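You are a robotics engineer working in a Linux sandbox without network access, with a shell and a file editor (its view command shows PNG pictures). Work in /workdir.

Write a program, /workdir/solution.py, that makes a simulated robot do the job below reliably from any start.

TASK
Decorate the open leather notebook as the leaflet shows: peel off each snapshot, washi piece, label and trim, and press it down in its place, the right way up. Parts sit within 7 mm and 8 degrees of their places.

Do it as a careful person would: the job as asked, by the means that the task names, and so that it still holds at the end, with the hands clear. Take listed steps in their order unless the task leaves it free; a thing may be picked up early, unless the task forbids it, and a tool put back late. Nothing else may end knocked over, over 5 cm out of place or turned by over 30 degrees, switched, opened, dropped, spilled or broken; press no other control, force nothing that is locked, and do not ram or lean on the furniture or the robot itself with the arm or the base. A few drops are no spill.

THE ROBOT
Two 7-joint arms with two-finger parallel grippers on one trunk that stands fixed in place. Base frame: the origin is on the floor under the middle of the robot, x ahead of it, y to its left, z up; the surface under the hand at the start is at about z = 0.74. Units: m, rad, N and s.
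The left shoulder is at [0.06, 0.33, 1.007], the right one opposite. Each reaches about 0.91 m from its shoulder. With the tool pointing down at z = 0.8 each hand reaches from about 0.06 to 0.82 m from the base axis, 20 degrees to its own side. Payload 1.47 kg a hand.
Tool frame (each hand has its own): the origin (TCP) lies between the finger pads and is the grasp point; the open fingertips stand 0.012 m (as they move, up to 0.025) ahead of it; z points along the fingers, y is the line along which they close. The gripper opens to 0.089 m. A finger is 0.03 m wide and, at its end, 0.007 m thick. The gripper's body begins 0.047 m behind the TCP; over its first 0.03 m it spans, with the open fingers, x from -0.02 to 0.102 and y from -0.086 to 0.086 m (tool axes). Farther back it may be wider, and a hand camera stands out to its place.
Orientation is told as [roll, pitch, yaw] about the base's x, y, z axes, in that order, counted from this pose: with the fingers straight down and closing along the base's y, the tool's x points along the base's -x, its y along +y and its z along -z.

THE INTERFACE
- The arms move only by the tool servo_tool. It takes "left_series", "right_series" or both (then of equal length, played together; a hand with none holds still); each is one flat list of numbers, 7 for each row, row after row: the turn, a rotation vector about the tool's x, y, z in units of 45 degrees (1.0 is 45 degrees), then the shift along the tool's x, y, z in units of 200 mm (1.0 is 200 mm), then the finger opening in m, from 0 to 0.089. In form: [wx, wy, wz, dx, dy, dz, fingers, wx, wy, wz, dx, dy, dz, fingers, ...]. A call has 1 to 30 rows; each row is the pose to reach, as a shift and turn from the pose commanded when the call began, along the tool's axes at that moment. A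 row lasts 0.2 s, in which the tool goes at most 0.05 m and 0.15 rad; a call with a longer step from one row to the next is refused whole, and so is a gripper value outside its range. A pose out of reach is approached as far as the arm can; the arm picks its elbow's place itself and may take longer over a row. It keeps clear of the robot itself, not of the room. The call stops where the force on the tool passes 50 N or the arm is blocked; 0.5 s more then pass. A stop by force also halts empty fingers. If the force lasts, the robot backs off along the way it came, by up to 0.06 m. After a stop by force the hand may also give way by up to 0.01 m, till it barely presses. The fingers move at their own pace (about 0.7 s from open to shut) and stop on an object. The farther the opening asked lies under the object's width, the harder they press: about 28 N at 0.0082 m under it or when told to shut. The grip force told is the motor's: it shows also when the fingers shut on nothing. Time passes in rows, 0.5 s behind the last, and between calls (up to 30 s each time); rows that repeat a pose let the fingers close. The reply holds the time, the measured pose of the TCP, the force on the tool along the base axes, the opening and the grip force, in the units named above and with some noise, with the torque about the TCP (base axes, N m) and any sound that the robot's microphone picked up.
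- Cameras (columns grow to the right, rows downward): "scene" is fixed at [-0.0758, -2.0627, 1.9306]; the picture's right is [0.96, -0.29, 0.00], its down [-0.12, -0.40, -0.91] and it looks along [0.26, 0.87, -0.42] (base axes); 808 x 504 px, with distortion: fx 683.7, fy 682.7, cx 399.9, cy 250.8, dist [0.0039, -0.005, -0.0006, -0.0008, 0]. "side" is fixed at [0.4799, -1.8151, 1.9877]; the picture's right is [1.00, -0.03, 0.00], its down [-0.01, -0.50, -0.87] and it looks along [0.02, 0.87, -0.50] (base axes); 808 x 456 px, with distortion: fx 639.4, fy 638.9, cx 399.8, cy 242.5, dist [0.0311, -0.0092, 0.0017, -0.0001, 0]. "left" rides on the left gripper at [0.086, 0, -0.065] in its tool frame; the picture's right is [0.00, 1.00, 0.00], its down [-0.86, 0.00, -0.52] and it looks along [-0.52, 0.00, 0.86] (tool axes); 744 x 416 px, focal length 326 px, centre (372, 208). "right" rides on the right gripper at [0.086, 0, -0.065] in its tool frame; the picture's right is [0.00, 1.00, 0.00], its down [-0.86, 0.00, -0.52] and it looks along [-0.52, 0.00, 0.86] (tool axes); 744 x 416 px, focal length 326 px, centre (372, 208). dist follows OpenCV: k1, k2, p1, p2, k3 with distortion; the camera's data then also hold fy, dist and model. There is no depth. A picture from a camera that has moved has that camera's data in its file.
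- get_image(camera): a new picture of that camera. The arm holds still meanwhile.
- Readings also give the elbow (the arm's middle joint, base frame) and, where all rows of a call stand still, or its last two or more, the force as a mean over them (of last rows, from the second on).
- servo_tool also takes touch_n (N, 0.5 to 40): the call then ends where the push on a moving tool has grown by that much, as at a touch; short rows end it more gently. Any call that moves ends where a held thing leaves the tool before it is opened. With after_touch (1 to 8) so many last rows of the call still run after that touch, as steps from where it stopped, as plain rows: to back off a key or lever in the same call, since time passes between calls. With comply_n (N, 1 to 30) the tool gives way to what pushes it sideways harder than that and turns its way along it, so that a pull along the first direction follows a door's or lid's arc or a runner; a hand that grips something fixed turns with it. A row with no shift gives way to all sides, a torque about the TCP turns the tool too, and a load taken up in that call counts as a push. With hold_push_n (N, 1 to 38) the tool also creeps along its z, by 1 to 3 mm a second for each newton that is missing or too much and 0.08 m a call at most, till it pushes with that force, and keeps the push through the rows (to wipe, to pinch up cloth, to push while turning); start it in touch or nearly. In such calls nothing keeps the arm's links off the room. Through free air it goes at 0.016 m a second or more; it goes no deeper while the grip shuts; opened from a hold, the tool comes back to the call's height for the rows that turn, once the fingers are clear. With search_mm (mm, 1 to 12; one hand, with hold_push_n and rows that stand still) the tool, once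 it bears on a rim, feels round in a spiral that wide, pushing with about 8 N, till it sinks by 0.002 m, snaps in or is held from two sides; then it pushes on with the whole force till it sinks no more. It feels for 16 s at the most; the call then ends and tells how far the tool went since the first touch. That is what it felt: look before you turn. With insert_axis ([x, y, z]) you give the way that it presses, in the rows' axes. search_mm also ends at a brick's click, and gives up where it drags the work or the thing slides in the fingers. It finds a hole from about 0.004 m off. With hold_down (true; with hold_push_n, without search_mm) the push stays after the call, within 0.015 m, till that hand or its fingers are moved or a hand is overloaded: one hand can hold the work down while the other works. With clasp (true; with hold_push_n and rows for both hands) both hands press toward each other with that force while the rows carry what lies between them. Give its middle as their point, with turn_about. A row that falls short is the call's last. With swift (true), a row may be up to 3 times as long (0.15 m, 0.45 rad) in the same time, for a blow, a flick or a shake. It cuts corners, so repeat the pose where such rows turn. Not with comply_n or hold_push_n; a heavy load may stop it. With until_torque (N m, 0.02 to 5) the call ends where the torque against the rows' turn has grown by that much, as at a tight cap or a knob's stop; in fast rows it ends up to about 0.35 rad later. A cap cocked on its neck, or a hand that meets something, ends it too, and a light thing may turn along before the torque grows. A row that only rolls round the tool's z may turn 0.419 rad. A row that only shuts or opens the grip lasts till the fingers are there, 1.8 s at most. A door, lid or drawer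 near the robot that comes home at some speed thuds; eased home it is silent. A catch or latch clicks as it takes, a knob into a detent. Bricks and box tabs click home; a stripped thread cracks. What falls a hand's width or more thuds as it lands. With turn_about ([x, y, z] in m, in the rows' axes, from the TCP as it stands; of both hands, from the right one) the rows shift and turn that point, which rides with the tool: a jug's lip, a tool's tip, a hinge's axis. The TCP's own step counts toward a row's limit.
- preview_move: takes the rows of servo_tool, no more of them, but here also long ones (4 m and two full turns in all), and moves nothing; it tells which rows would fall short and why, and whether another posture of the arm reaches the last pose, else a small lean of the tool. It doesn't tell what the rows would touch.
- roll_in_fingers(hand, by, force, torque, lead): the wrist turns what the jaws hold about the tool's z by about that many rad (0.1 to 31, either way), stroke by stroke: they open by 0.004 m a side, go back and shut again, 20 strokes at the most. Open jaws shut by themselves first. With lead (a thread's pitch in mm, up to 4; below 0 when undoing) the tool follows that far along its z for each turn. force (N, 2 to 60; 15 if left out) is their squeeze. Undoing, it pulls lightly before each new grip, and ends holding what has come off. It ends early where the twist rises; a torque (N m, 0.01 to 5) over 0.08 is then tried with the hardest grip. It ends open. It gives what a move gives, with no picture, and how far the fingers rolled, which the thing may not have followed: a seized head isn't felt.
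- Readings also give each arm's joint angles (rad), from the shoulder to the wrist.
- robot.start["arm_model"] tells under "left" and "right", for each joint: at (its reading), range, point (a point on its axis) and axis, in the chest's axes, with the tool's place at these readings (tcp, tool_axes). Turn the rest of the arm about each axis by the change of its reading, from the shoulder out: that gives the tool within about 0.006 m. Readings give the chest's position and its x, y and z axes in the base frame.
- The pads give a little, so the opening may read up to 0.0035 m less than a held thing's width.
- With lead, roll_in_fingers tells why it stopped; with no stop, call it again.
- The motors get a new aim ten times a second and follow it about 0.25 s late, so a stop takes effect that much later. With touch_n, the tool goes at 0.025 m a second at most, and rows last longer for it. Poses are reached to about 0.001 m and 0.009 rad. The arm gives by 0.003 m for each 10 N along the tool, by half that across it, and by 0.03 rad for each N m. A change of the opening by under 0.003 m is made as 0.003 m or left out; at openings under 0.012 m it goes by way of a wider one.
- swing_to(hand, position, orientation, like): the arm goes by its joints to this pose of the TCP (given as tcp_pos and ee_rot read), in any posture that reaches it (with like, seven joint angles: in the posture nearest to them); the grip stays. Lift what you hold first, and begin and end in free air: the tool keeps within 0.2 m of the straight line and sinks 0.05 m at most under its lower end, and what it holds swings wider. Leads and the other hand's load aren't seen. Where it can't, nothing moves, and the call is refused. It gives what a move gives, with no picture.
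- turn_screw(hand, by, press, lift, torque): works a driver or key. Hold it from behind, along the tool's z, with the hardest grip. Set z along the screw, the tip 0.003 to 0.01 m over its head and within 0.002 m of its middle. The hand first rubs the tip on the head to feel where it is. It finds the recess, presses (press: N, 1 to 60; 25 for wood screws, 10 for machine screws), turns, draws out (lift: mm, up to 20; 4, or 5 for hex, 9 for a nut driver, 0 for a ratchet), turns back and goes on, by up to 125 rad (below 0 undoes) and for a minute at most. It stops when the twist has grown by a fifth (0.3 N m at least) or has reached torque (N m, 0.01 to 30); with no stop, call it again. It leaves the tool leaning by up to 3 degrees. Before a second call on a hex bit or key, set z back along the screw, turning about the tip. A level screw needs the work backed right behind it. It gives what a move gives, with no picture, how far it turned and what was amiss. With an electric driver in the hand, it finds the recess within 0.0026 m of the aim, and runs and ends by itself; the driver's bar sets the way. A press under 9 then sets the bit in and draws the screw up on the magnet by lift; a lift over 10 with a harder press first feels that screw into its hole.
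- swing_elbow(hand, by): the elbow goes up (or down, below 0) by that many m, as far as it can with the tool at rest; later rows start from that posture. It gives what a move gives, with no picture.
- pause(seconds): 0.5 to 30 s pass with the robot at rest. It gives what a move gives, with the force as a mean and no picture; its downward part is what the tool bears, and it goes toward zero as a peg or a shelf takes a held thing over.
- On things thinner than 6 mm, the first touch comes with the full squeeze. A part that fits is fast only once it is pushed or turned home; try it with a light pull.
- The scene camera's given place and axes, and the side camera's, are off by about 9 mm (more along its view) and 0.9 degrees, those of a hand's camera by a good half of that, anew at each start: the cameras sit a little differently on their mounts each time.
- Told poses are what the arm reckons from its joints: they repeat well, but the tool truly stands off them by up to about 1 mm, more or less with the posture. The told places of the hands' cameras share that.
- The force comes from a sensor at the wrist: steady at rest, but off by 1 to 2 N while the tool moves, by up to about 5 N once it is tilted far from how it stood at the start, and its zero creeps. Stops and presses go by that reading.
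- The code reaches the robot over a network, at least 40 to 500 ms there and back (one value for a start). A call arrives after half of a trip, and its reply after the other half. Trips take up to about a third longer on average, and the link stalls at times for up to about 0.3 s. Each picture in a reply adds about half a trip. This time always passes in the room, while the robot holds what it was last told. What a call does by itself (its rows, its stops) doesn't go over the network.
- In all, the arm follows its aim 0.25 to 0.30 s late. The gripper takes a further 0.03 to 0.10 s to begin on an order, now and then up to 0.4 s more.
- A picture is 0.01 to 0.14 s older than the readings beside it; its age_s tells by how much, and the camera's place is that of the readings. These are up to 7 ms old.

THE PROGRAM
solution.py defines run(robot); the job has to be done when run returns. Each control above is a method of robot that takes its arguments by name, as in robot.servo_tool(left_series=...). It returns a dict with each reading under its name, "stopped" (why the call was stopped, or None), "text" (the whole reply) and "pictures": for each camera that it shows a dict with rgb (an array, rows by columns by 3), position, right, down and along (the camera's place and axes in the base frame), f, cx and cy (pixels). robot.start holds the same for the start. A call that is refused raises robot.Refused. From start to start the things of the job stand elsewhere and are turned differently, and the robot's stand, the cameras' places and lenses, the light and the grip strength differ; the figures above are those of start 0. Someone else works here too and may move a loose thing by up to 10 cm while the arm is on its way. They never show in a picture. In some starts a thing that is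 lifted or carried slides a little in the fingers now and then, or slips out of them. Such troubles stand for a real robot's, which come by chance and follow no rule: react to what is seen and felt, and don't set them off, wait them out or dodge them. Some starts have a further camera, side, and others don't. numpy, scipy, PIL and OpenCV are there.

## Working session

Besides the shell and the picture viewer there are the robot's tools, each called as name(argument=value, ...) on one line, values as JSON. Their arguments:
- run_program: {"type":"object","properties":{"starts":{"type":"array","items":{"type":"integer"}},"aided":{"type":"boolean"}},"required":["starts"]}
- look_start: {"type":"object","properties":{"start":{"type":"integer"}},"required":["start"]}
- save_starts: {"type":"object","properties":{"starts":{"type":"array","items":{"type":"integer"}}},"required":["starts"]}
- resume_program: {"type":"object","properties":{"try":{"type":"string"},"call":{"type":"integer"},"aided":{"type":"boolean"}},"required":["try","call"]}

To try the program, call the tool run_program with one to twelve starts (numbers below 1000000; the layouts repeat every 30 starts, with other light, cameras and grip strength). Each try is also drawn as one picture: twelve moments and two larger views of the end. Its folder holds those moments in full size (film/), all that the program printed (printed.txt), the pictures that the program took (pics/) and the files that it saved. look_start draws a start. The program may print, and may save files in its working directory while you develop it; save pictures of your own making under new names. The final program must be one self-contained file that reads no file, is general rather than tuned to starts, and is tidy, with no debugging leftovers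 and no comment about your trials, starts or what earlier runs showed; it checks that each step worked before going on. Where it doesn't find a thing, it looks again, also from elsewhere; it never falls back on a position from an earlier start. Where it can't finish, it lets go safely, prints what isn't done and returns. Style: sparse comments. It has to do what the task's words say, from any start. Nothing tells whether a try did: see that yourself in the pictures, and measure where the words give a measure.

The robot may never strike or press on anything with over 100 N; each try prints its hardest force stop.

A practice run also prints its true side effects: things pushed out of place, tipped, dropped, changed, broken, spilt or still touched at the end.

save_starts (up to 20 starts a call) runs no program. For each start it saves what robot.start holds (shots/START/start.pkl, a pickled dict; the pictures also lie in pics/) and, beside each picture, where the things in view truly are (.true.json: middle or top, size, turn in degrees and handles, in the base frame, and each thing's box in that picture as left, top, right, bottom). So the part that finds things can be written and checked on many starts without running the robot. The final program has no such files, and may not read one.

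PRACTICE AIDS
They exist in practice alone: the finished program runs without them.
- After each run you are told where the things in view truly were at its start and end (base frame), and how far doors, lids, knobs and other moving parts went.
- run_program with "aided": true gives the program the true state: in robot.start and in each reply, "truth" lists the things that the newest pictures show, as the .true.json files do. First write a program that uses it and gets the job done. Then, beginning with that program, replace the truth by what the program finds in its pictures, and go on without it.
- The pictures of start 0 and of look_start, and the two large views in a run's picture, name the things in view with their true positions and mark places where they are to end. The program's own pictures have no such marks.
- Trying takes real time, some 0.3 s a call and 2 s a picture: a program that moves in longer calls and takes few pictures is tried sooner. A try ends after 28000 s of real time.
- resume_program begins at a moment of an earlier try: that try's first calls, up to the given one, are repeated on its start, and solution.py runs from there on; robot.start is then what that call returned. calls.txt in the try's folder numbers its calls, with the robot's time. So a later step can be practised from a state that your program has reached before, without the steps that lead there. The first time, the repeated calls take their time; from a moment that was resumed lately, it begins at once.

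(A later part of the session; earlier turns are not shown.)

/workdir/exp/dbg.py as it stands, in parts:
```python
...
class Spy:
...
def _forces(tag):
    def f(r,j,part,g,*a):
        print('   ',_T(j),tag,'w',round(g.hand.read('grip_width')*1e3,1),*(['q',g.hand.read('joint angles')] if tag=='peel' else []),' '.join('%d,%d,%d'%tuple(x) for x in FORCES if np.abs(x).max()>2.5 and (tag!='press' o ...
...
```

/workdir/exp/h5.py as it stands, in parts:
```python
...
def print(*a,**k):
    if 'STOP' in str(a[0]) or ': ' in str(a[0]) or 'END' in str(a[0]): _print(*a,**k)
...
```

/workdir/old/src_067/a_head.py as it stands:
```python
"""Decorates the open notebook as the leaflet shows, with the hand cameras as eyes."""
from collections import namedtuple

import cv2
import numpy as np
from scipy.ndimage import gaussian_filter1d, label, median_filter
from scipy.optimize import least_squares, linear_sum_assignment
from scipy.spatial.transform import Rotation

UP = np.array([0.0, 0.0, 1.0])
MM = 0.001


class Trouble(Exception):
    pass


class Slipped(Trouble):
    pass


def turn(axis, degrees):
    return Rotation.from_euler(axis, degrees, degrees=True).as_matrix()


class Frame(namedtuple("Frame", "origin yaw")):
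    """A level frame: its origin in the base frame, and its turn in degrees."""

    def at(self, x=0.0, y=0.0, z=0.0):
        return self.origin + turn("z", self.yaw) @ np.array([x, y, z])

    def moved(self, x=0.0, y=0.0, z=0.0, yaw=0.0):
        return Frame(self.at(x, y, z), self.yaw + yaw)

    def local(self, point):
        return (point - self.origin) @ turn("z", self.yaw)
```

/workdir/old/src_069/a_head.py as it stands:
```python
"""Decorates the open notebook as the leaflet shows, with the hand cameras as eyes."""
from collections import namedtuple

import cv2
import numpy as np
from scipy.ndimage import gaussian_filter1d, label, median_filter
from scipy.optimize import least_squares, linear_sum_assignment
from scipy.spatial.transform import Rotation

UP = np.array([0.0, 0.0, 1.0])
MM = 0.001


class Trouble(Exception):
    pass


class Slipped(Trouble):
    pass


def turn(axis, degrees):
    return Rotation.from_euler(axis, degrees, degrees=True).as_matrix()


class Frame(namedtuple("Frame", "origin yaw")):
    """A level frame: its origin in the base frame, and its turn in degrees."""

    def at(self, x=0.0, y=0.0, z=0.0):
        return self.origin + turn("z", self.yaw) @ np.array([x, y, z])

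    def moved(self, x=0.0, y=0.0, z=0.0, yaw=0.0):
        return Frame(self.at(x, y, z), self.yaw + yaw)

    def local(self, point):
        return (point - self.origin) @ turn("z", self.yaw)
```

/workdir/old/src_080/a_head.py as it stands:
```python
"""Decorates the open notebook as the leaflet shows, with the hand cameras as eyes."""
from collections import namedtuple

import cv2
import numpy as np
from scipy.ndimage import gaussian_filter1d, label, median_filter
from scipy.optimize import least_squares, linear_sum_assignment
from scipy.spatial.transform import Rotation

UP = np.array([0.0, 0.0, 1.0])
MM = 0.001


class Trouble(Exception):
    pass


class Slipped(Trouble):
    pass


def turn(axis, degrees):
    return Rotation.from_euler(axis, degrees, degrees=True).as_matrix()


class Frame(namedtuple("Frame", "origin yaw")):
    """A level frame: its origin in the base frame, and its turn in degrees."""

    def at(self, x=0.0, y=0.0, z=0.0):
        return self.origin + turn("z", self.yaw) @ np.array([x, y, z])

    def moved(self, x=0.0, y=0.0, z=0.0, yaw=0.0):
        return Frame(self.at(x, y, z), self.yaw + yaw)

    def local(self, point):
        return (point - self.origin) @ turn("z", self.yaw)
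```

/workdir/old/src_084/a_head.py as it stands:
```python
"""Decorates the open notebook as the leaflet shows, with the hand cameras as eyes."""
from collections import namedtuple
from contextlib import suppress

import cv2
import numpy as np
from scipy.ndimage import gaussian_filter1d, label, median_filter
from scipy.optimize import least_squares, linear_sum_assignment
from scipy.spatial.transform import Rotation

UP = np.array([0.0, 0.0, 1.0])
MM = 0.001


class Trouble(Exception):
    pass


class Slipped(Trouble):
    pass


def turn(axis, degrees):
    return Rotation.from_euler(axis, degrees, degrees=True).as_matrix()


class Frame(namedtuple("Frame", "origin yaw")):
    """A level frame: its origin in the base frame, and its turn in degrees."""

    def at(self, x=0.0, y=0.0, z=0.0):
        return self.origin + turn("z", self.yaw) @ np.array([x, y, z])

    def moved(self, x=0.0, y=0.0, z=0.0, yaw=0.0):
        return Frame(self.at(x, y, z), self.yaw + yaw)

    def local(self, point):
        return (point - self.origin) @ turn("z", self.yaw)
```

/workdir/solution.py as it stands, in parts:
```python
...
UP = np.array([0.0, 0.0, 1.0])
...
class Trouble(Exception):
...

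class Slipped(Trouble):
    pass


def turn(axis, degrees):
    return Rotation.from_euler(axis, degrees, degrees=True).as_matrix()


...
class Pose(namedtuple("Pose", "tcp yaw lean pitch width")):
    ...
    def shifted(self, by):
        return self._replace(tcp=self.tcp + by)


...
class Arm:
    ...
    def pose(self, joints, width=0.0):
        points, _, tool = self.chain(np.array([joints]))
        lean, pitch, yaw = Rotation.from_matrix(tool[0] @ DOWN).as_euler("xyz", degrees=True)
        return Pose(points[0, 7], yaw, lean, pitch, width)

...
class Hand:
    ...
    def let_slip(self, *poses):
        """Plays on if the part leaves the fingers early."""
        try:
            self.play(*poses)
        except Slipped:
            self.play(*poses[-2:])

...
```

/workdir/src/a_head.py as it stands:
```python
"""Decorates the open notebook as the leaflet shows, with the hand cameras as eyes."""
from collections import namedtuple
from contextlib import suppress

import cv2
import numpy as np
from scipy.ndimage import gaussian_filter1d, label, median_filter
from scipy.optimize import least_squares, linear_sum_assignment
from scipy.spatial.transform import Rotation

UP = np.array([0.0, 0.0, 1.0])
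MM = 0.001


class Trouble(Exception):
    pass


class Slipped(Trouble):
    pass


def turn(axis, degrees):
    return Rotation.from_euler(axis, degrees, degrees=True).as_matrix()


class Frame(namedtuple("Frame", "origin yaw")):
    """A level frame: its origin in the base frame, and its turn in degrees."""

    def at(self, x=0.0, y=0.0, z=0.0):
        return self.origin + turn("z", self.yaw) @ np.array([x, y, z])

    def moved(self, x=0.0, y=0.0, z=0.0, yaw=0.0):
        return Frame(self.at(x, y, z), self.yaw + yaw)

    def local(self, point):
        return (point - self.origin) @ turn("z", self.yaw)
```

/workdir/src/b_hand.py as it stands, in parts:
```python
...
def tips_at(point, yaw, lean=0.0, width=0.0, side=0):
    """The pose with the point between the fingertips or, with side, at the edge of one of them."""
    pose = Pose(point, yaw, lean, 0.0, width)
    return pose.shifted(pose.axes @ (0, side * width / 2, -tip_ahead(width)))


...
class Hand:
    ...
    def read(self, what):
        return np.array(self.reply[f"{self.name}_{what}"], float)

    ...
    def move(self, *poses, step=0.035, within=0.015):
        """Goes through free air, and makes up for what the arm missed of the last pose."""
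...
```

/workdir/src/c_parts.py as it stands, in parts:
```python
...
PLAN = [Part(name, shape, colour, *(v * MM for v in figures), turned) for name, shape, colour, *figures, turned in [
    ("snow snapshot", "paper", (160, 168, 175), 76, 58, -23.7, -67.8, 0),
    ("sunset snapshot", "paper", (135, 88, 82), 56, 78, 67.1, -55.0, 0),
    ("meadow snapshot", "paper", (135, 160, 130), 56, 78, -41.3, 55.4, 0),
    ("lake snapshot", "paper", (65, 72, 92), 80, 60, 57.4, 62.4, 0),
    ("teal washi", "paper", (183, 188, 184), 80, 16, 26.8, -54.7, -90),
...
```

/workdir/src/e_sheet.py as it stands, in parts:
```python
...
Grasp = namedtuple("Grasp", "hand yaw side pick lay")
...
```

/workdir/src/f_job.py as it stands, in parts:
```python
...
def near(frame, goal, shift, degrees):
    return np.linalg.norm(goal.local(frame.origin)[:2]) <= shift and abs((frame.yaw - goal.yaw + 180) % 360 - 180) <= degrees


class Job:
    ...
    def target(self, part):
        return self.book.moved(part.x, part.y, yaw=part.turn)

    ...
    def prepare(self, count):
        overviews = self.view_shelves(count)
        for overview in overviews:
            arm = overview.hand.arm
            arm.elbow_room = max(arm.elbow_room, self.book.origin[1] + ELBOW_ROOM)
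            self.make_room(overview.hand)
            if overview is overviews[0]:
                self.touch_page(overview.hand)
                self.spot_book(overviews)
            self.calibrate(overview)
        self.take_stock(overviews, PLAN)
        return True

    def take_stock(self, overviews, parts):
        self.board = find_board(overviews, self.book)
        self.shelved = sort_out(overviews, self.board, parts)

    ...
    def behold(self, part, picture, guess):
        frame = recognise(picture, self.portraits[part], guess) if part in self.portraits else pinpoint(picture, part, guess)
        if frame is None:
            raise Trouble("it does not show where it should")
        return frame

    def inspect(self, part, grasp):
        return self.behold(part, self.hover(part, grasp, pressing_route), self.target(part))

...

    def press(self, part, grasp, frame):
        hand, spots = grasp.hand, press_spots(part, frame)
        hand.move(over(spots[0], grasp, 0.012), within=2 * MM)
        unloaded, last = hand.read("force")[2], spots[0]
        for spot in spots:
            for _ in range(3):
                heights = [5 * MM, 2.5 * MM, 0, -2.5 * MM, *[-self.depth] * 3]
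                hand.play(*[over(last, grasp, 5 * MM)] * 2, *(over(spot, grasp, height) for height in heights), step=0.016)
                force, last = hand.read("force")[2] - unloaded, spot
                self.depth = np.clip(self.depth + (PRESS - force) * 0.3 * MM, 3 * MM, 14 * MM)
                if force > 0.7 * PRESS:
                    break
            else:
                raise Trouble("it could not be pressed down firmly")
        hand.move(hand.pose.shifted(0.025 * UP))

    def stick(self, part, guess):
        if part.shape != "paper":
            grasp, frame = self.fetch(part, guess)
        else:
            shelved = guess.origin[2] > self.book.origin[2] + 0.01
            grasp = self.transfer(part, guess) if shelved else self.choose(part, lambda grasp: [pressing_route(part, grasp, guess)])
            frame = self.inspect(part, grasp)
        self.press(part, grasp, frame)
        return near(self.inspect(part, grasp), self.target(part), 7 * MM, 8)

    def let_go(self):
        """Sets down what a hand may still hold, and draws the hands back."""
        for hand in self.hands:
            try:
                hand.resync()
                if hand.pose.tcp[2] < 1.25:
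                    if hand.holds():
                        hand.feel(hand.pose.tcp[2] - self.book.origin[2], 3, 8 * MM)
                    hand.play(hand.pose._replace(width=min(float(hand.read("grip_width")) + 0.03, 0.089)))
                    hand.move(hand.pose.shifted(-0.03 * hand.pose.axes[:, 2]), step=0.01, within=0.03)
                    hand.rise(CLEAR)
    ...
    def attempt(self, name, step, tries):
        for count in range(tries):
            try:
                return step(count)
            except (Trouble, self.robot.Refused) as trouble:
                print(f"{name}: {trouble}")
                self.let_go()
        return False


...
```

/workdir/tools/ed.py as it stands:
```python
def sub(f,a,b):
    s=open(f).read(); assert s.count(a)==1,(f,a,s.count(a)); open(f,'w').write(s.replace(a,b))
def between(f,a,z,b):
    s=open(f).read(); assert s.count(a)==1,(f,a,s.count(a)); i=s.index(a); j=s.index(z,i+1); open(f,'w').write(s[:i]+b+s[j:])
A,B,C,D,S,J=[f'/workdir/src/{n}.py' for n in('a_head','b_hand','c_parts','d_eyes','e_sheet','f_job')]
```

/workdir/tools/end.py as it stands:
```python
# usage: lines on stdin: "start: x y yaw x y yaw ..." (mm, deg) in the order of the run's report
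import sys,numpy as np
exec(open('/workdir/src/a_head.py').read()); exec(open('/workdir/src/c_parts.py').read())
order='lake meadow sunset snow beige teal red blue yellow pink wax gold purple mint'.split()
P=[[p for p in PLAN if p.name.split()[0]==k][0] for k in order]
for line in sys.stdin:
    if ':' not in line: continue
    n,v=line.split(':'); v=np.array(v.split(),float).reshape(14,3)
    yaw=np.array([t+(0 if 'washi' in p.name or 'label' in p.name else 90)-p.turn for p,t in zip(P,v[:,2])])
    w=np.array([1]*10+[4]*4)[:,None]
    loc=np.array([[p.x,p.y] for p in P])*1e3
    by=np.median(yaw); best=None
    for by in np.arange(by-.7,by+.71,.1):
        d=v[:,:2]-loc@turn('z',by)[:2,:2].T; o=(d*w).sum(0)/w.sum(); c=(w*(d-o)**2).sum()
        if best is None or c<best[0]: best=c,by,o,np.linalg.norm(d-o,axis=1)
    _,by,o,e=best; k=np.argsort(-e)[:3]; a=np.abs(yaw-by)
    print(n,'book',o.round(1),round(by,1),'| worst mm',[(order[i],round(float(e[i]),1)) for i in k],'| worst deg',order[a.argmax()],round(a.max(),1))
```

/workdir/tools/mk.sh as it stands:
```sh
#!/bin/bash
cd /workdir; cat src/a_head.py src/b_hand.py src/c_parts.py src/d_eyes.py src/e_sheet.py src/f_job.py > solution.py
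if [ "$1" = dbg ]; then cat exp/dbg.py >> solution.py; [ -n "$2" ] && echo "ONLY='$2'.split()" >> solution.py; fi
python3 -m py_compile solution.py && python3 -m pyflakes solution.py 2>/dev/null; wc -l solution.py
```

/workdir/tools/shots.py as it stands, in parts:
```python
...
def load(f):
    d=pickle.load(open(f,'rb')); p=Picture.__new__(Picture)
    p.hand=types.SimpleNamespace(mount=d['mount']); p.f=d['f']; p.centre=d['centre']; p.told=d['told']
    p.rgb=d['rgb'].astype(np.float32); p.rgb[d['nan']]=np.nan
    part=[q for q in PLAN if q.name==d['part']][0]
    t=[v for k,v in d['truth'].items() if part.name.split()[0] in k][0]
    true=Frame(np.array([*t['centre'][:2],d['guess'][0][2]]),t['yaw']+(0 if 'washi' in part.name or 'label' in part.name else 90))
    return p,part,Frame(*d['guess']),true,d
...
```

resume_program(try="085_start145", call=123, aided=true)

```text
start 145: the program crashed; ended at 259 s after 24 calls; force stops 0; side effects: none; picture: runs/092_start145/film.png
truly, at the start (base frame, m): small lake snapshot middle [0.548, 0.447, 0.819], turned -90.0 degrees; small meadow snapshot middle [0.536, 0.342, 0.819], turned -90.0 degrees; small sunset snapshot middle [0.536, -0.042, 0.819], turned -90.0 degrees; small snow snapshot middle [0.546, -0.147, 0.819], turned -90.0 degrees; long beige washi piece middle [0.398, 0.365, 0.787], turned 0.0 degrees; long teal washi piece middle [0.398, 0.315, 0.787], turned 0.0 degrees; long red washi piece middle [0.398, -0.015, 0.787], turned 0.0 degrees; long blue washi piece middle [0.398, -0.065, 0.787], turned 0.0 degrees; yellow caption label middle [0.535, 0.532, 0.819], turned 0.0 degrees; pink caption label middle [0.535, -0.232, 0.819], turned 0.0 degrees; stick-on wax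 seal middle [0.387, 0.44, 0.79], turned -90.0 degrees; stick-on gold star middle [0.388, 0.51, 0.79], turned -90.0 degrees; stick-on purple heart middle [0.387, -0.14, 0.79], turned -90.0 degrees; stick-on mint button middle [0.387, -0.21, 0.79], turned -90.0 degrees; sticker project board middle [0.455, 0.15, 0.779], turned -90.0 degrees; open leather notebook middle [0.49, 0.15, 0.75], turned -90.0 degrees
truly, at the end (base frame, m): small lake snapshot middle [0.548, 0.447, 0.819], turned -90.0 degrees; small meadow snapshot middle [0.536, 0.342, 0.819], turned -90.0 degrees; small sunset snapshot middle [0.536, -0.042, 0.819], turned -90.0 degrees; small snow snapshot middle [0.546, -0.147, 0.819], turned -90.0 degrees; long beige washi piece middle [0.398, 0.365, 0.787], turned 0.0 degrees; long teal washi piece middle [0.398, 0.315, 0.787], turned 0.0 degrees; long red washi piece middle [0.398, -0.015, 0.787], turned 0.0 degrees; long blue washi piece middle [0.398, -0.065, 0.787], turned 0.0 degrees; yellow caption label middle [0.535, 0.532, 0.819], turned 0.0 degrees; pink caption label middle [0.535, -0.232, 0.819], turned 0.0 degrees; stick-on wax seal middle [0.404, 0.176, 0.756], turned -90.0 degrees; stick-on gold star middle [0.444, 0.131, 0.756], turned -91.0 degrees; stick-on purple heart middle [0.485, 0.13, 0.756], turned -91.0 degrees; stick-on mint button middle [0.387, -0.21, 0.79], turned -90.0 degrees; open leather notebook middle [0.49, 0.15, 0.75], turned -90.0 degrees; sticker project board middle [0.455, 0.15, 0.779], turned -90.0 degrees
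[array([485., 130., 772.]), array([490., 150., 750.])]
1 3 0 [-0.7  0.6  2.3] [-0.7  0.6  2.3] 0.0 [array([484., 130., 770.]), array([490., 150., 750.])]
3 3 0 [-2.8  1.6  7.5] [-2.8  1.6  7.5] 0.0 [array([485., 130., 770.]), array([490., 150., 750.])]
7 3 0 [-6.3  3.6 16.8] [-6.3  3.6 16.8] 0.0 [array([485., 130., 770.]), array([490., 150., 750.])]
7 12 0 [-3.6  1.9 14.2] [-3.6  1.9 14.2] 0.0 [array([485., 130., 770.]), array([490., 150., 750.])]
Traceback (most recent call last):
  File "solution.py", line 300, in run
    F2=h.read('force'); h.play(at(2,w),step=.002); h.play(at(15,w),step=.02); p=where(); print(depth,hold,w,F,F2,h.read('grip_width'),p)
                        ~~~~~~^^^^^^^^^^^^^^^^^^^
  File "solution.py", line 199, in play
    self.servo(**self.series(batch))
    ~~~~~~~~~~^^^^^^^^^^^^^^^^^^^^^^
  File "solution.py", line 218, in servo
    raise kind(f"the {self.name} hand was stopped: {self.reply['stopped']}")
<run_path>.Slipped: the left hand was stopped: stopped in row 5 (left hand): the held thing left the tool; the commanded pose is now the measured one
```

```bash
cd /workdir && cat > exp/h7.py <<'E'
import pickle
np.set_printoptions(precision=1,suppress=True,linewidth=200)
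def run(robot):
    robot.start=dict(pickle.load(open('/workdir/shots/0/start.pkl','rb')),**robot.start)
    h=Hand(robot,'left'); P=[None]
    def where(key='heart'):
        T=robot.get_image(camera='left')['truth']
        P[0]=[np.array(t['centre']) for t in T if key in t['name']][0]; return P[0]*1e3
    def play(*p,**k):
        try: h.play(*p,**k)
        except Slipped: print('left the tool',end=' '); h.play(*p[-1:],**k)
    at=lambda z,w=0.: tips_at(np.r_[P[0][:2],.758+z*MM],-2,width=w)
    where(); h.move(at(12),within=.002)
    h.play(at(5),at(2.5),at(0),*[at(-7)]*3,step=.016); h.play(at(-1),step=.0015); out=[]
    for z in np.arange(-.75,2.5,.2): h.play(at(z),at(z)); out.append(h.read('force')[2])
    print(np.array(out)); h.play(at(12))
    for name,w0,w1,depth,n in PLANS:
        stuck=0; log=[]
        for k in range(n//3):
            for _ in range(3):
                play(*(at(z,w0) for z in(12,5,2.5,0,-2.5,-depth,-depth,-depth)),step=.016); F=h.read('force')
                play(*[at(-depth,w1)]*(2*(w1!=w0)),at(17,w1),step=.035)
            if where()[2]>758:
                log.append(k*3); P[0][2]=.755
                play(*(at(z) for z in(12,5,2.5,0,-2.5,-7,-7)),step=.016); play(at(-7,.006),at(-7,.006)); play(at(17,.006),step=.035)
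                if where()[2]>758: print('still stuck'); return
        print(name,n,'stuck at',log,F,P[0]*1e3)
E
cat src/a_head.py src/b_hand.py exp/h7.py > solution.py; echo "PLANS=[('closed',0,0,7.5,90),('closed hard',0,0,11,45),('open',.006,.006,7.5,60),('wipe',0,.005,7.5,45)]" >> solution.py
```

```text
(no output)
```

resume_program(try="085_start145", call=120, aided=true)

```text
start 145: the program ran to its end; ended at 1284 s after 586 calls; force stops 0; side effects: none; picture: runs/093_start145/film.png
truly, at the start (base frame, m): small lake snapshot middle [0.548, 0.447, 0.819], turned -90.0 degrees; small meadow snapshot middle [0.536, 0.342, 0.819], turned -90.0 degrees; small sunset snapshot middle [0.536, -0.042, 0.819], turned -90.0 degrees; small snow snapshot middle [0.546, -0.147, 0.819], turned -90.0 degrees; long beige washi piece middle [0.398, 0.365, 0.787], turned 0.0 degrees; long teal washi piece middle [0.398, 0.315, 0.787], turned 0.0 degrees; long red washi piece middle [0.398, -0.015, 0.787], turned 0.0 degrees; long blue washi piece middle [0.398, -0.065, 0.787], turned 0.0 degrees; yellow caption label middle [0.535, 0.532, 0.819], turned 0.0 degrees; pink caption label middle [0.535, -0.232, 0.819], turned 0.0 degrees; stick-on wax seal middle [0.387, 0.44, 0.79], turned -90.0 degrees; stick-on gold star middle [0.388, 0.51, 0.79], turned -90.0 degrees; stick-on purple heart middle [0.387, -0.14, 0.79], turned -90.0 degrees; stick-on mint button middle [0.387, -0.21, 0.79], turned -90.0 degrees; sticker project board middle [0.455, 0.15, 0.779], turned -90.0 degrees; open leather notebook middle [0.49, 0.15, 0.75], turned -90.0 degrees
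truly, at the end (base frame, m): small lake snapshot middle [0.553, 0.444, 0.819], turned -90.0 degrees; small meadow snapshot middle [0.541, 0.339, 0.819], turned -90.0 degrees; small sunset snapshot middle [0.541, -0.045, 0.819], turned -90.0 degrees; small snow snapshot middle [0.551, -0.15, 0.819], turned -90.0 degrees; long beige washi piece middle [0.403, 0.362, 0.787], turned 0.0 degrees; long teal washi piece middle [0.403, 0.312, 0.787], turned 0.0 degrees; long red washi piece middle [0.403, -0.018, 0.787], turned 0.0 degrees; long blue washi piece middle [0.403, -0.068, 0.787], turned 0.0 degrees; yellow caption label middle [0.54, 0.529, 0.819], turned 0.0 degrees; pink caption label middle [0.54, -0.235, 0.819], turned 0.0 degrees; stick-on wax seal middle [0.445, 0.148, 0.756], turned -88.0 degrees; stick-on gold star middle [0.487, 0.104, 0.756], turned -90.0 degrees; stick-on purple heart middle [0.533, 0.106, 0.755], turned -85.0 degrees; stick-on mint button middle [0.392, -0.213, 0.79], turned -90.0 degrees; open leather notebook middle [0.532, 0.125, 0.75], turned -89.0 degrees; sticker project board middle [0.46, 0.147, 0.779], turned -90.0 degrees
[ 2.4  2.4  0.4  0.2  0.3  0.3  0.2 -0.3 -0.1 -0.1 -0.2 -0.1 -0.1  0.  -0.1 -0.1 -0.1]
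closed 90 stuck at [] [-6.3  3.8 16.1] [501. 121. 755.]
closed hard 45 stuck at [] [-8.3  3.9 22.1] [511. 115. 755.]
open 60 stuck at [] [-6.   4.  14.6] [521. 109. 755.]
wipe 45 stuck at [6] [-6.6  4.  15.3] [533. 106. 755.]
```

```bash
cd /workdir && python3 - <<'E'
exec(open('tools/ed.py').read())
sub(A,'''class Slipped(Trouble):
    pass
''','''class Slipped(Trouble):
    pass


class Missing(Trouble):
    pass
''')
sub(J,'raise Trouble("it does not show where it should")','raise Missing("it does not show where it should")')
sub(J,'def press(self, part, grasp, frame):','def press(self, part, grasp, frame, wipe=False):')
sub(J,'''                raise Trouble("it could not be pressed down firmly")
        hand.move(hand.pose.shifted(0.025 * UP))
''','''                raise Trouble("it could not be pressed down firmly")
        if wipe:
            hand.let_slip(*[hand.pose._replace(width=6 * MM)] * 2)
        hand.move(hand.pose.shifted(0.025 * UP))

    def wipe_off(self, part, grasp):
        """A trim may cling to a fingertip. It comes off when the fingers part while they press."""
        for _ in range(3):
            self.press(part, grasp, self.target(part), wipe=True)
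            with suppress(Missing):
                return self.inspect(part, grasp)

    def fix(self, part, grasp, frame):
        self.press(part, grasp, frame)
        try:
            frame = self.inspect(part, grasp)
        except Missing:
            if part.shape != "paper":
                self.wipe_off(part, grasp)
            raise
        if not near(frame, self.target(part), 7 * MM, 8):
            raise Trouble("it sits off its place")
''')
sub(J,'''        self.press(part, grasp, frame)
        return near(self.inspect(part, grasp), self.target(part), 7 * MM, 8)
''','''        self.fix(part, grasp, frame)
''')
sub(J,'''        self.take_stock(overviews, PLAN)
        return True
''','''        self.take_stock(overviews, PLAN)
''')
sub(J,'''                return step(count)
''','''                step(count)
                return True
''')
X='exp/dbg.py'
sub(X,'def f(r,j,part,g,*a):','def f(r,j,part,g,*a,**k):')
E
cat > exp/h8.py <<'E'
RESUME=dict(hand='left',width=0,book=(.490,.1495),left=[9.1,.9,-7.5,3.4,3.,-4.9],right=[-.7,-3.6,-2.2,-1.1,-9.3,-6.])
_stick=Job.stick; _find=Job.find
def find(self,part,count):
    if count==0 and 'heart' in part.name:
        self.board=self.book; self.homes[part]=np.array([-.103,-.29,.034]); return None
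    return _find(self,part,count)
def stick(self,part,guess):
    if guess is None:
        CUR[:]=part,self; return self.fix(part,Grasp(self.hands[0],0,0,90,90),self.target(part))
    _stick(self,part,guess)
Job.find=find; Job.stick=stick
E
tools/mk.sh dbg "purple mint"; cat exp/h8.py >> solution.py
```

```text
1268 solution.py
```

resume_program(try="085_start145", call=123, aided=true)

```text
start 145: the program ran to its end; ended at 359 s after 71 calls; force stops 0; side effects: none; picture: runs/094_start145/film.png
truly, at the start (base frame, m): small lake snapshot middle [0.548, 0.447, 0.819], turned -90.0 degrees; small meadow snapshot middle [0.536, 0.342, 0.819], turned -90.0 degrees; small sunset snapshot middle [0.536, -0.042, 0.819], turned -90.0 degrees; small snow snapshot middle [0.546, -0.147, 0.819], turned -90.0 degrees; long beige washi piece middle [0.398, 0.365, 0.787], turned 0.0 degrees; long teal washi piece middle [0.398, 0.315, 0.787], turned 0.0 degrees; long red washi piece middle [0.398, -0.015, 0.787], turned 0.0 degrees; long blue washi piece middle [0.398, -0.065, 0.787], turned 0.0 degrees; yellow caption label middle [0.535, 0.532, 0.819], turned 0.0 degrees; pink caption label middle [0.535, -0.232, 0.819], turned 0.0 degrees; stick-on wax seal middle [0.387, 0.44, 0.79], turned -90.0 degrees; stick-on gold star middle [0.388, 0.51, 0.79], turned -90.0 degrees; stick-on purple heart middle [0.387, -0.14, 0.79], turned -90.0 degrees; stick-on mint button middle [0.387, -0.21, 0.79], turned -90.0 degrees; sticker project board middle [0.455, 0.15, 0.779], turned -90.0 degrees; open leather notebook middle [0.49, 0.15, 0.75], turned -90.0 degrees
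truly, at the end (base frame, m): small lake snapshot middle [0.548, 0.447, 0.819], turned -90.0 degrees; small meadow snapshot middle [0.536, 0.342, 0.819], turned -90.0 degrees; small sunset snapshot middle [0.536, -0.042, 0.819], turned -90.0 degrees; small snow snapshot middle [0.546, -0.147, 0.819], turned -90.0 degrees; long beige washi piece middle [0.398, 0.365, 0.787], turned 0.0 degrees; long teal washi piece middle [0.398, 0.315, 0.787], turned 0.0 degrees; long red washi piece middle [0.398, -0.015, 0.787], turned 0.0 degrees; long blue washi piece middle [0.398, -0.065, 0.787], turned 0.0 degrees; yellow caption label middle [0.535, 0.532, 0.819], turned 0.0 degrees; pink caption label middle [0.535, -0.232, 0.819], turned 0.0 degrees; stick-on wax seal middle [0.404, 0.175, 0.756], turned -90.0 degrees; stick-on gold star middle [0.444, 0.13, 0.756], turned -91.0 degrees; stick-on purple heart middle [0.485, 0.129, 0.756], turned -91.0 degrees; stick-on mint button middle [0.401, 0.125, 0.755], turned -90.0 degrees
    [230s #3] press w 0.0 
    [232s #5] pinpoint 0.01 from guess  err  
    [240s #9] press w 5.6 
    [242s #11] pinpoint 1.05 from guess [ 0.5 -0.5  0. ] -1.0 err [ 0.1 -1.   0. ] -0.1 TRUE OFF [-0.6 -0.5  0. ] -1.0
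purple heart: it does not show where it should
[264s #22] spot_book True 0.63 [-2.  2.  0.] 0.0
  shelved 2 of 2 missing [] max err 371.38812934658546
      outline 0.69
      outline 1.18
[291s #33] seek purple heart z 0 err [0. 0. 0.] 1.0 tilt 0
[305s #38] purple heart left 0 0 90 90
    [305s #39] pinpoint 1.06 from guess [-0.5 -0.5  0. ] -2.0 err [-0.5 -0.5  0. ] -1.0 TRUE OFF [-0.6 -0.5  0. ] -1.0
    [312s #42] press w 0.0 
    [313s #44] pinpoint 1.07 from guess [ 0.5 -0.5  0. ] -2.0 err [-0.2  0.1  0. ] -1.2 TRUE OFF [-0.6 -1.5  0. ] -1.0
[326s #50] mint button left 0 0 90 90
    [326s #51] pinpoint 1.24 from guess [-3.5 -0.5  0. ] 0.0 err [-1.9 -0.7  0. ] 0.2 
    [344s #61] carry w 30.4 
    [346s #63] pinpoint 1.25 from guess [ 1.5 -0.   0. ] 0.0 err [-1.8 -0.1  0. ] -0.1 TRUE OFF [ 2.6 -0.7  0. ] 0.0
    [352s #66] press w 0.0 -7,7,25
    [353s #68] pinpoint 1.25 from guess [ 1.5 -0.5  0. ] 0.0 err [-1.6 -0.9  0. ] -0.1 TRUE OFF [2.6 0.3 0. ] 0.0
All parts are pressed down in their places.
END 358.8 70 9.915428157 book (array([489.6, 148.8, 753. ]), np.float64(-0.1))
```

```bash
cd /workdir && tools/mk.sh && cp solution.py old/solution_095.py && cp -r src old/src_095 && grep -c "practice" solution.py
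```

```text
1136 solution.py
0
```

run_program(starts=[129,136,138,125,144,134])

```text
start 129: the program ran to its end; ended at 818 s after 493 calls; force stops 0; side effects: none; picture: runs/095_start129/film.png
truly, at the start (base frame, m): small lake snapshot middle [0.648, 0.447, 0.819], turned -90.0 degrees; small meadow snapshot middle [0.636, 0.342, 0.819], turned -90.0 degrees; small sunset snapshot middle [0.636, -0.042, 0.819], turned -90.0 degrees; small snow snapshot middle [0.646, -0.147, 0.819], turned -90.0 degrees; long beige washi piece middle [0.498, 0.365, 0.787], turned 0.0 degrees; long teal washi piece middle [0.498, 0.315, 0.787], turned 0.0 degrees; long red washi piece middle [0.498, -0.015, 0.787], turned 0.0 degrees; long blue washi piece middle [0.498, -0.065, 0.787], turned 0.0 degrees; yellow caption label middle [0.635, 0.532, 0.819], turned 0.0 degrees; pink caption label middle [0.635, -0.232, 0.819], turned 0.0 degrees; stick-on wax seal middle [0.487, 0.44, 0.79], turned -90.0 degrees; stick-on gold star middle [0.488, 0.51, 0.79], turned -90.0 degrees; stick-on purple heart middle [0.487, -0.14, 0.79], turned -90.0 degrees; stick-on mint button middle [0.487, -0.21, 0.79], turned -90.0 degrees; sticker project board middle [0.555, 0.15, 0.779], turned -90.0 degrees; open leather notebook middle [0.59, 0.15, 0.75], turned -90.0 degrees
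truly, at the end (base frame, m): small lake snapshot middle [0.65, 0.211, 0.753], turned -90.0 degrees; small meadow snapshot middle [0.548, 0.205, 0.753], turned -90.0 degrees; small sunset snapshot middle [0.657, 0.096, 0.753], turned -90.0 degrees; small snow snapshot middle [0.569, 0.084, 0.753], turned -89.0 degrees; long beige washi piece middle [0.593, 0.207, 0.753], turned -90.0 degrees; long teal washi piece middle [0.619, 0.099, 0.753], turned -90.0 degrees; long red washi piece middle [0.52, 0.091, 0.753], turned -90.0 degrees; long blue washi piece middle [0.648, 0.166, 0.753], turned 0.0 degrees; yellow caption label middle [0.505, 0.223, 0.753], turned -90.0 degrees; pink caption label middle [0.498, 0.077, 0.753], turned -90.0 degrees; stick-on wax seal middle [0.503, 0.175, 0.755], turned -91.0 degrees; stick-on gold star middle [0.547, 0.129, 0.756], turned -91.0 degrees; stick-on purple heart middle [0.585, 0.13, 0.755], turned -88.0 degrees; stick-on mint button middle [0.498, 0.126, 0.755], turned -91.0 degrees
All parts are pressed down in their places.

start 136: the program ran to its end; ended at 926 s after 520 calls; force stops 0; side effects: none; picture: runs/095_start136/film.png
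truly, at the start (base frame, m): small lake snapshot middle [0.648, 0.397, 0.819], turned -90.0 degrees; small meadow snapshot middle [0.636, 0.292, 0.819], turned -90.0 degrees; small sunset snapshot middle [0.636, -0.092, 0.819], turned -90.0 degrees; small snow snapshot middle [0.646, -0.197, 0.819], turned -90.0 degrees; long beige washi piece middle [0.498, 0.315, 0.787], turned 0.0 degrees; long teal washi piece middle [0.498, 0.265, 0.787], turned 0.0 degrees; long red washi piece middle [0.498, -0.065, 0.787], turned 0.0 degrees; long blue washi piece middle [0.498, -0.115, 0.787], turned 0.0 degrees; yellow caption label middle [0.635, 0.482, 0.819], turned 0.0 degrees; pink caption label middle [0.635, -0.282, 0.819], turned 0.0 degrees; stick-on wax seal middle [0.487, 0.39, 0.79], turned -90.0 degrees; stick-on gold star middle [0.488, 0.46, 0.79], turned -90.0 degrees; stick-on purple heart middle [0.487, -0.19, 0.79], turned -90.0 degrees; stick-on mint button middle [0.487, -0.26, 0.79], turned -90.0 degrees; sticker project board middle [0.555, 0.1, 0.779], turned -90.0 degrees; open leather notebook middle [0.59, 0.1, 0.75], turned -90.0 degrees
truly, at the end (base frame, m): small lake snapshot middle [0.652, 0.165, 0.753], turned -91.0 degrees; small meadow snapshot middle [0.552, 0.157, 0.753], turned -90.0 degrees; small sunset snapshot middle [0.66, 0.046, 0.753], turned -90.0 degrees; small snow snapshot middle [0.569, 0.036, 0.753], turned -90.0 degrees; long beige washi piece middle [0.595, 0.163, 0.753], turned -90.0 degrees; long teal washi piece middle [0.617, 0.046, 0.753], turned -91.0 degrees; long red washi piece middle [0.52, 0.041, 0.753], turned -91.0 degrees; long blue washi piece middle [0.65, 0.121, 0.753], turned 1.0 degrees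; yellow caption label middle [0.509, 0.177, 0.753], turned -90.0 degrees; pink caption label middle [0.502, 0.034, 0.753], turned -89.0 degrees; stick-on wax seal middle [0.504, 0.129, 0.755], turned -90.0 degrees; stick-on gold star middle [0.548, 0.084, 0.755], turned -91.0 degrees; stick-on purple heart middle [0.587, 0.084, 0.756], turned -92.0 degrees; stick-on mint button middle [0.499, 0.079, 0.755], turned -91.0 degrees
All parts are pressed down in their places.

start 138: the program ran to its end; ended at 992 s after 573 calls; force stops 0; side effects: none; picture: runs/095_start138/film.png
truly, at the start (base frame, m): small lake snapshot middle [0.648, 0.297, 0.819], turned -90.0 degrees; small meadow snapshot middle [0.636, 0.192, 0.819], turned -90.0 degrees; small sunset snapshot middle [0.636, -0.192, 0.819], turned -90.0 degrees; small snow snapshot middle [0.646, -0.297, 0.819], turned -90.0 degrees; long beige washi piece middle [0.498, 0.215, 0.787], turned 0.0 degrees; long teal washi piece middle [0.498, 0.165, 0.787], turned 0.0 degrees; long red washi piece middle [0.498, -0.165, 0.787], turned 0.0 degrees; long blue washi piece middle [0.498, -0.215, 0.787], turned 0.0 degrees; yellow caption label middle [0.635, 0.382, 0.819], turned 0.0 degrees; pink caption label middle [0.635, -0.382, 0.819], turned 0.0 degrees; stick-on wax seal middle [0.487, 0.29, 0.79], turned -90.0 degrees; stick-on gold star middle [0.488, 0.36, 0.79], turned -90.0 degrees; stick-on purple heart middle [0.487, -0.29, 0.79], turned -90.0 degrees; stick-on mint button middle [0.487, -0.36, 0.79], turned -90.0 degrees; sticker project board middle [0.555, 0.0, 0.779], turned -90.0 degrees; open leather notebook middle [0.59, 0.0, 0.75], turned -90.0 degrees
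truly, at the end (base frame, m): small lake snapshot middle [0.653, 0.064, 0.753], turned -91.0 degrees; small meadow snapshot middle [0.553, 0.056, 0.753], turned -90.0 degrees; small sunset snapshot middle [0.66, -0.054, 0.753], turned -90.0 degrees; small snow snapshot middle [0.57, -0.067, 0.753], turned -90.0 degrees; long beige washi piece middle [0.598, 0.06, 0.753], turned -90.0 degrees; long teal washi piece middle [0.623, -0.054, 0.753], turned -91.0 degrees; long red washi piece middle [0.524, -0.058, 0.753], turned -90.0 degrees; long blue washi piece middle [0.652, 0.017, 0.753], turned -1.0 degrees; yellow caption label middle [0.51, 0.075, 0.753], turned -91.0 degrees; pink caption label middle [0.502, -0.07, 0.753], turned -92.0 degrees; stick-on wax seal middle [0.507, 0.027, 0.755], turned -90.0 degrees; stick-on gold star middle [0.549, -0.02, 0.755], turned -90.0 degrees; stick-on purple heart middle [0.588, -0.019, 0.755], turned -91.0 degrees; stick-on mint button middle [0.5, -0.022, 0.755], turned -90.0 degrees
yellow label: the left hand was stopped: stopped in row 3 (left hand): the held thing left the tool; the commanded pose is now the measured one
yellow label: it does not show where it should
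All parts are pressed down in their places.

start 125: the program ran to its end; ended at 880 s after 503 calls; force stops 0; side effects: none; picture: runs/095_start125/film.png
truly, at the start (base frame, m): small lake snapshot middle [0.598, 0.247, 0.819], turned -90.0 degrees; small meadow snapshot middle [0.586, 0.142, 0.819], turned -90.0 degrees; small sunset snapshot middle [0.586, -0.242, 0.819], turned -90.0 degrees; small snow snapshot middle [0.596, -0.347, 0.819], turned -90.0 degrees; long beige washi piece middle [0.448, 0.165, 0.787], turned 0.0 degrees; long teal washi piece middle [0.448, 0.115, 0.787], turned 0.0 degrees; long red washi piece middle [0.448, -0.215, 0.787], turned 0.0 degrees; long blue washi piece middle [0.448, -0.265, 0.787], turned 0.0 degrees; yellow caption label middle [0.585, 0.332, 0.819], turned 0.0 degrees; pink caption label middle [0.585, -0.432, 0.819], turned 0.0 degrees; stick-on wax seal middle [0.437, 0.24, 0.79], turned -90.0 degrees; stick-on gold star middle [0.438, 0.31, 0.79], turned -90.0 degrees; stick-on purple heart middle [0.437, -0.34, 0.79], turned -90.0 degrees; stick-on mint button middle [0.437, -0.41, 0.79], turned -90.0 degrees; sticker project board middle [0.505, -0.05, 0.779], turned -90.0 degrees; open leather notebook middle [0.54, -0.05, 0.75], turned -90.0 degrees
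truly, at the end (base frame, m): small lake snapshot middle [0.6, 0.016, 0.753], turned -90.0 degrees; small meadow snapshot middle [0.5, 0.009, 0.753], turned -90.0 degrees; small sunset snapshot middle [0.611, -0.103, 0.753], turned -89.0 degrees; small snow snapshot middle [0.519, -0.114, 0.753], turned -90.0 degrees; long beige washi piece middle [0.545, 0.012, 0.753], turned -90.0 degrees; long teal washi piece middle [0.567, -0.102, 0.753], turned -90.0 degrees; long red washi piece middle [0.473, -0.107, 0.753], turned -90.0 degrees; long blue washi piece middle [0.601, -0.03, 0.753], turned 0.0 degrees; yellow caption label middle [0.459, 0.027, 0.753], turned -90.0 degrees; pink caption label middle [0.449, -0.12, 0.753], turned -90.0 degrees; stick-on wax seal middle [0.455, -0.022, 0.755], turned -90.0 degrees; stick-on gold star middle [0.499, -0.067, 0.755], turned -91.0 degrees; stick-on purple heart middle [0.538, -0.068, 0.755], turned -90.0 degrees; stick-on mint button middle [0.451, -0.072, 0.755], turned -91.0 degrees
All parts are pressed down in their places.

start 144: the program ran to its end; ended at 918 s after 524 calls; force stops 1, the hardest at 50 N; side effects: none; picture: runs/095_start144/film.png
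truly, at the start (base frame, m): small lake snapshot middle [0.548, 0.247, 0.819], turned -90.0 degrees; small meadow snapshot middle [0.536, 0.142, 0.819], turned -90.0 degrees; small sunset snapshot middle [0.536, -0.242, 0.819], turned -90.0 degrees; small snow snapshot middle [0.546, -0.347, 0.819], turned -90.0 degrees; long beige washi piece middle [0.398, 0.165, 0.787], turned 0.0 degrees; long teal washi piece middle [0.398, 0.115, 0.787], turned 0.0 degrees; long red washi piece middle [0.398, -0.215, 0.787], turned 0.0 degrees; long blue washi piece middle [0.398, -0.265, 0.787], turned 0.0 degrees; yellow caption label middle [0.535, 0.332, 0.819], turned 0.0 degrees; pink caption label middle [0.535, -0.432, 0.819], turned 0.0 degrees; stick-on wax seal middle [0.387, 0.24, 0.79], turned -90.0 degrees; stick-on gold star middle [0.388, 0.31, 0.79], turned -90.0 degrees; stick-on purple heart middle [0.387, -0.34, 0.79], turned -90.0 degrees; stick-on mint button middle [0.387, -0.41, 0.79], turned -90.0 degrees; sticker project board middle [0.455, -0.05, 0.779], turned -90.0 degrees; open leather notebook middle [0.49, -0.05, 0.75], turned -90.0 degrees
truly, at the end (base frame, m): small lake snapshot middle [0.551, 0.016, 0.753], turned -90.0 degrees; small meadow snapshot middle [0.451, 0.005, 0.753], turned -90.0 degrees; small sunset snapshot middle [0.561, -0.105, 0.753], turned -90.0 degrees; small snow snapshot middle [0.47, -0.114, 0.753], turned -90.0 degrees; long beige washi piece middle [0.495, 0.013, 0.753], turned -90.0 degrees; long teal washi piece middle [0.521, -0.102, 0.753], turned -90.0 degrees; long red washi piece middle [0.419, -0.107, 0.753], turned -90.0 degrees; long blue washi piece middle [0.551, -0.032, 0.753], turned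 0.0 degrees; yellow caption label middle [0.407, 0.027, 0.753], turned -90.0 degrees; pink caption label middle [0.4, -0.118, 0.753], turned -90.0 degrees; stick-on wax seal middle [0.406, -0.021, 0.755], turned -90.0 degrees; stick-on gold star middle [0.448, -0.067, 0.755], turned -91.0 degrees; stick-on purple heart middle [0.488, -0.066, 0.755], turned -87.0 degrees; stick-on mint button middle [0.401, -0.07, 0.756], turned -89.0 degrees
teal washi: the right hand was stopped: stopped in row 4 (right hand): the force on the tool passed its limit at 50 N (the readings are from after the stop); the commanded pose is now the measured one
All parts are pressed down in their places.

start 134: the program ran to its end; ended at 951 s after 584 calls; force stops 0; side effects: none; picture: runs/095_start134/film.png
truly, at the start (base frame, m): small lake snapshot middle [0.498, 0.297, 0.819], turned -90.0 degrees; small meadow snapshot middle [0.486, 0.192, 0.819], turned -90.0 degrees; small sunset snapshot middle [0.486, -0.192, 0.819], turned -90.0 degrees; small snow snapshot middle [0.496, -0.297, 0.819], turned -90.0 degrees; long beige washi piece middle [0.348, 0.215, 0.787], turned 0.0 degrees; long teal washi piece middle [0.348, 0.165, 0.787], turned 0.0 degrees; long red washi piece middle [0.348, -0.165, 0.787], turned 0.0 degrees; long blue washi piece middle [0.348, -0.215, 0.787], turned 0.0 degrees; yellow caption label middle [0.485, 0.382, 0.819], turned 0.0 degrees; pink caption label middle [0.485, -0.382, 0.819], turned 0.0 degrees; stick-on wax seal middle [0.337, 0.29, 0.79], turned -90.0 degrees; stick-on gold star middle [0.338, 0.36, 0.79], turned -90.0 degrees; stick-on purple heart middle [0.337, -0.29, 0.79], turned -90.0 degrees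; stick-on mint button middle [0.337, -0.36, 0.79], turned -90.0 degrees; sticker project board middle [0.405, 0.0, 0.779], turned -90.0 degrees; open leather notebook middle [0.44, 0.0, 0.75], turned -90.0 degrees
truly, at the end (base frame, m): small lake snapshot middle [0.503, 0.061, 0.753], turned -92.0 degrees; small meadow snapshot middle [0.404, 0.055, 0.753], turned -91.0 degrees; small sunset snapshot middle [0.509, -0.059, 0.753], turned -92.0 degrees; small snow snapshot middle [0.42, -0.066, 0.753], turned -91.0 degrees; long beige washi piece middle [0.449, 0.059, 0.753], turned -92.0 degrees; long teal washi piece middle [0.469, -0.055, 0.753], turned -92.0 degrees; long red washi piece middle [0.369, -0.055, 0.753], turned -93.0 degrees; long blue washi piece middle [0.504, 0.016, 0.753], turned -2.0 degrees; yellow caption label middle [0.362, 0.076, 0.753], turned -92.0 degrees; pink caption label middle [0.35, -0.069, 0.753], turned -92.0 degrees; stick-on wax seal middle [0.361, 0.029, 0.755], turned -92.0 degrees; stick-on gold star middle [0.399, -0.019, 0.755], turned -92.0 degrees; stick-on purple heart middle [0.439, -0.02, 0.755], turned -92.0 degrees; stick-on mint button middle [0.352, -0.022, 0.756], turned -92.0 degrees
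yellow label: it is not between the fingers
yellow label: it does not show where it should
All parts are pressed down in their places.
```

```bash
cd /workdir && python3 tools/end.py <<'E'
129: 650 211 -90 548 205 -90 657 96 -90 569 84 -89 593 207 -90 619 99 -90 520 91 -90 648 166 0 505 223 -90 498 77 -90 503 175 -91 547 129 -91 585 130 -88 498 126 -91
136: 652 165 -91 552 157 -90 660 46 -90 569 36 -90 595 163 -90 617 46 -91 520 41 -91 650 121 1 509 177 -90 502 34 -89 504 129 -90 548 84 -91 587 84 -92 499 79 -91
138: 653 64 -91 553 56 -90 660 -54 -90 570 -67 -90 598 60 -90 623 -54 -91 524 -58 -90 652 17 -1 510 75 -91 502 -70 -92 507 27 -90 549 -20 -90 588 -19 -91 500 -22 -90
125: 600 16 -90 500 9 -90 611 -103 -89 519 -114 -90 545 12 -90 567 -102 -90 473 -107 -90 601 -30 0 459 27 -90 449 -120 -90 455 -22 -90 499 -67 -91 538 -68 -90 451 -72 -91
144: 551 16 -90 451 5 -90 561 -105 -90 470 -114 -90 495 13 -90 521 -102 -90 419 -107 -90 551 -32 0 407 27 -90 400 -118 -90 406 -21 -90 448 -67 -91 488 -66 -87 401 -70 -89
134: 503 61 -92 404 55 -91 509 -59 -92 420 -66 -91 449 59 -92 469 -55 -92 369 -55 -93 504 16 -2 362 76 -92 350 -69 -92 361 29 -92 399 -19 -92 439 -20 -92 352 -22 -92
E
for s in 138 134 144; do ls runs/095_start$s/pics/*.png | xargs -n1 basename | sed 's/.png//;s/_left/l/;s/_right/r/' | tr '\n' ' '; echo; done
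```

```text
129 book [590.2 149.9] 0.2 | worst mm [('teal', 4.1), ('snow', 3.0), ('lake', 3.0)] | worst deg purple 1.8
136 book [591.8 103. ] -0.4 | worst mm [('pink', 5.0), ('yellow', 2.8), ('red', 2.7)] | worst deg purple 1.6
138 book [593.5   0.7] -0.5 | worst mm [('teal', 3.2), ('pink', 2.7), ('red', 2.6)] | worst deg pink 1.5
125 book [542.4 -47.4] -0.0 | worst mm [('yellow', 2.9), ('teal', 2.2), ('red', 2.1)] | worst deg sunset 1.0
144 book [492.6 -47.1] -0.4 | worst mm [('meadow', 3.6), ('sunset', 3.0), ('teal', 2.0)] | worst deg purple 3.4
134 book [ 4.445e+02 -3.000e-01] -2.1 | worst mm [('red', 3.0), ('snow', 2.0), ('meadow', 2.0)] | worst deg meadow 1.1
000l 000r 000_scene 000_side 009l 010r 017l 018r 036l 043l 045l 048l 050l 055r 058r 064r 067r 069r 078r 091r 095r 103r 115r 122r 137r 140r 148r 160r 168l 183l 187l 193l 205l 211l 221l 224l 230l 238l 249l 255r 265r 268r 274r 282r 289l 308l 312l 318l 325l 330l 340l 343l 350l 357l 364l 388l 392l 398l 405l 413r 424r 427r 432r 439r 446r 453l 472l 473r 479l 480r 485l 497l 498r 504l 505r 509l 518l 521l 530l 537l 541l 547l 553l 559l 563l 569l 575l 580l 585r 593r 599r 604r 608r 614r 620r 625r 
000l 000r 000_scene 000_side 009l 010r 014l 015r 029l 031l 034l 040l 042l 047r 050r 052r 055r 061r 068l 079l 083l 091l 104l 107l 120l 123l 131l 143l 151l 169l 172l 179l 190l 196r 207r 210r 217r 230r 269r 279r 282r 289r 296r 301r 310r 314r 320r 328r 333l 343l 346l 352l 360l 375l 386l 389l 396l 403l 411r 426r 429r 435r 443r 450l 467l 468r 471l 472r 479l 487l 497l 498r 501l 502r 509l 522l 525l 531l 539l 544r 550r 556r 562r 570l 576l 582l 587l 593l 600l 606l 611l 618r 624r 630r 636r 
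000l 000r 000_scene 000_side 009l 010r 014l 015r 033l 039l 042l 044l 047l 052r 055r 057r 060r 062r 070r 081r 085r 093r 106r 114l 127l 130l 138l 150l 157l 179l 182l 189l 200l 206r 216r 220r 225r 228r 232r 236r 243r 254r 259r 268r 272r 286l 287r 290l 291r 298l 306l 311r 321r 324r 330r 338r 345l 355l 358l 364l 372l 376l 388l 391l 397l 405l 412r 421r 425r 431r 438r 445l 455l 458l 464l 472l 476l 482l 488l 493l 499l 506l 512l 517l 524r 530r 537r 542r 546r 552r 558r 564r 571r 576r 
```

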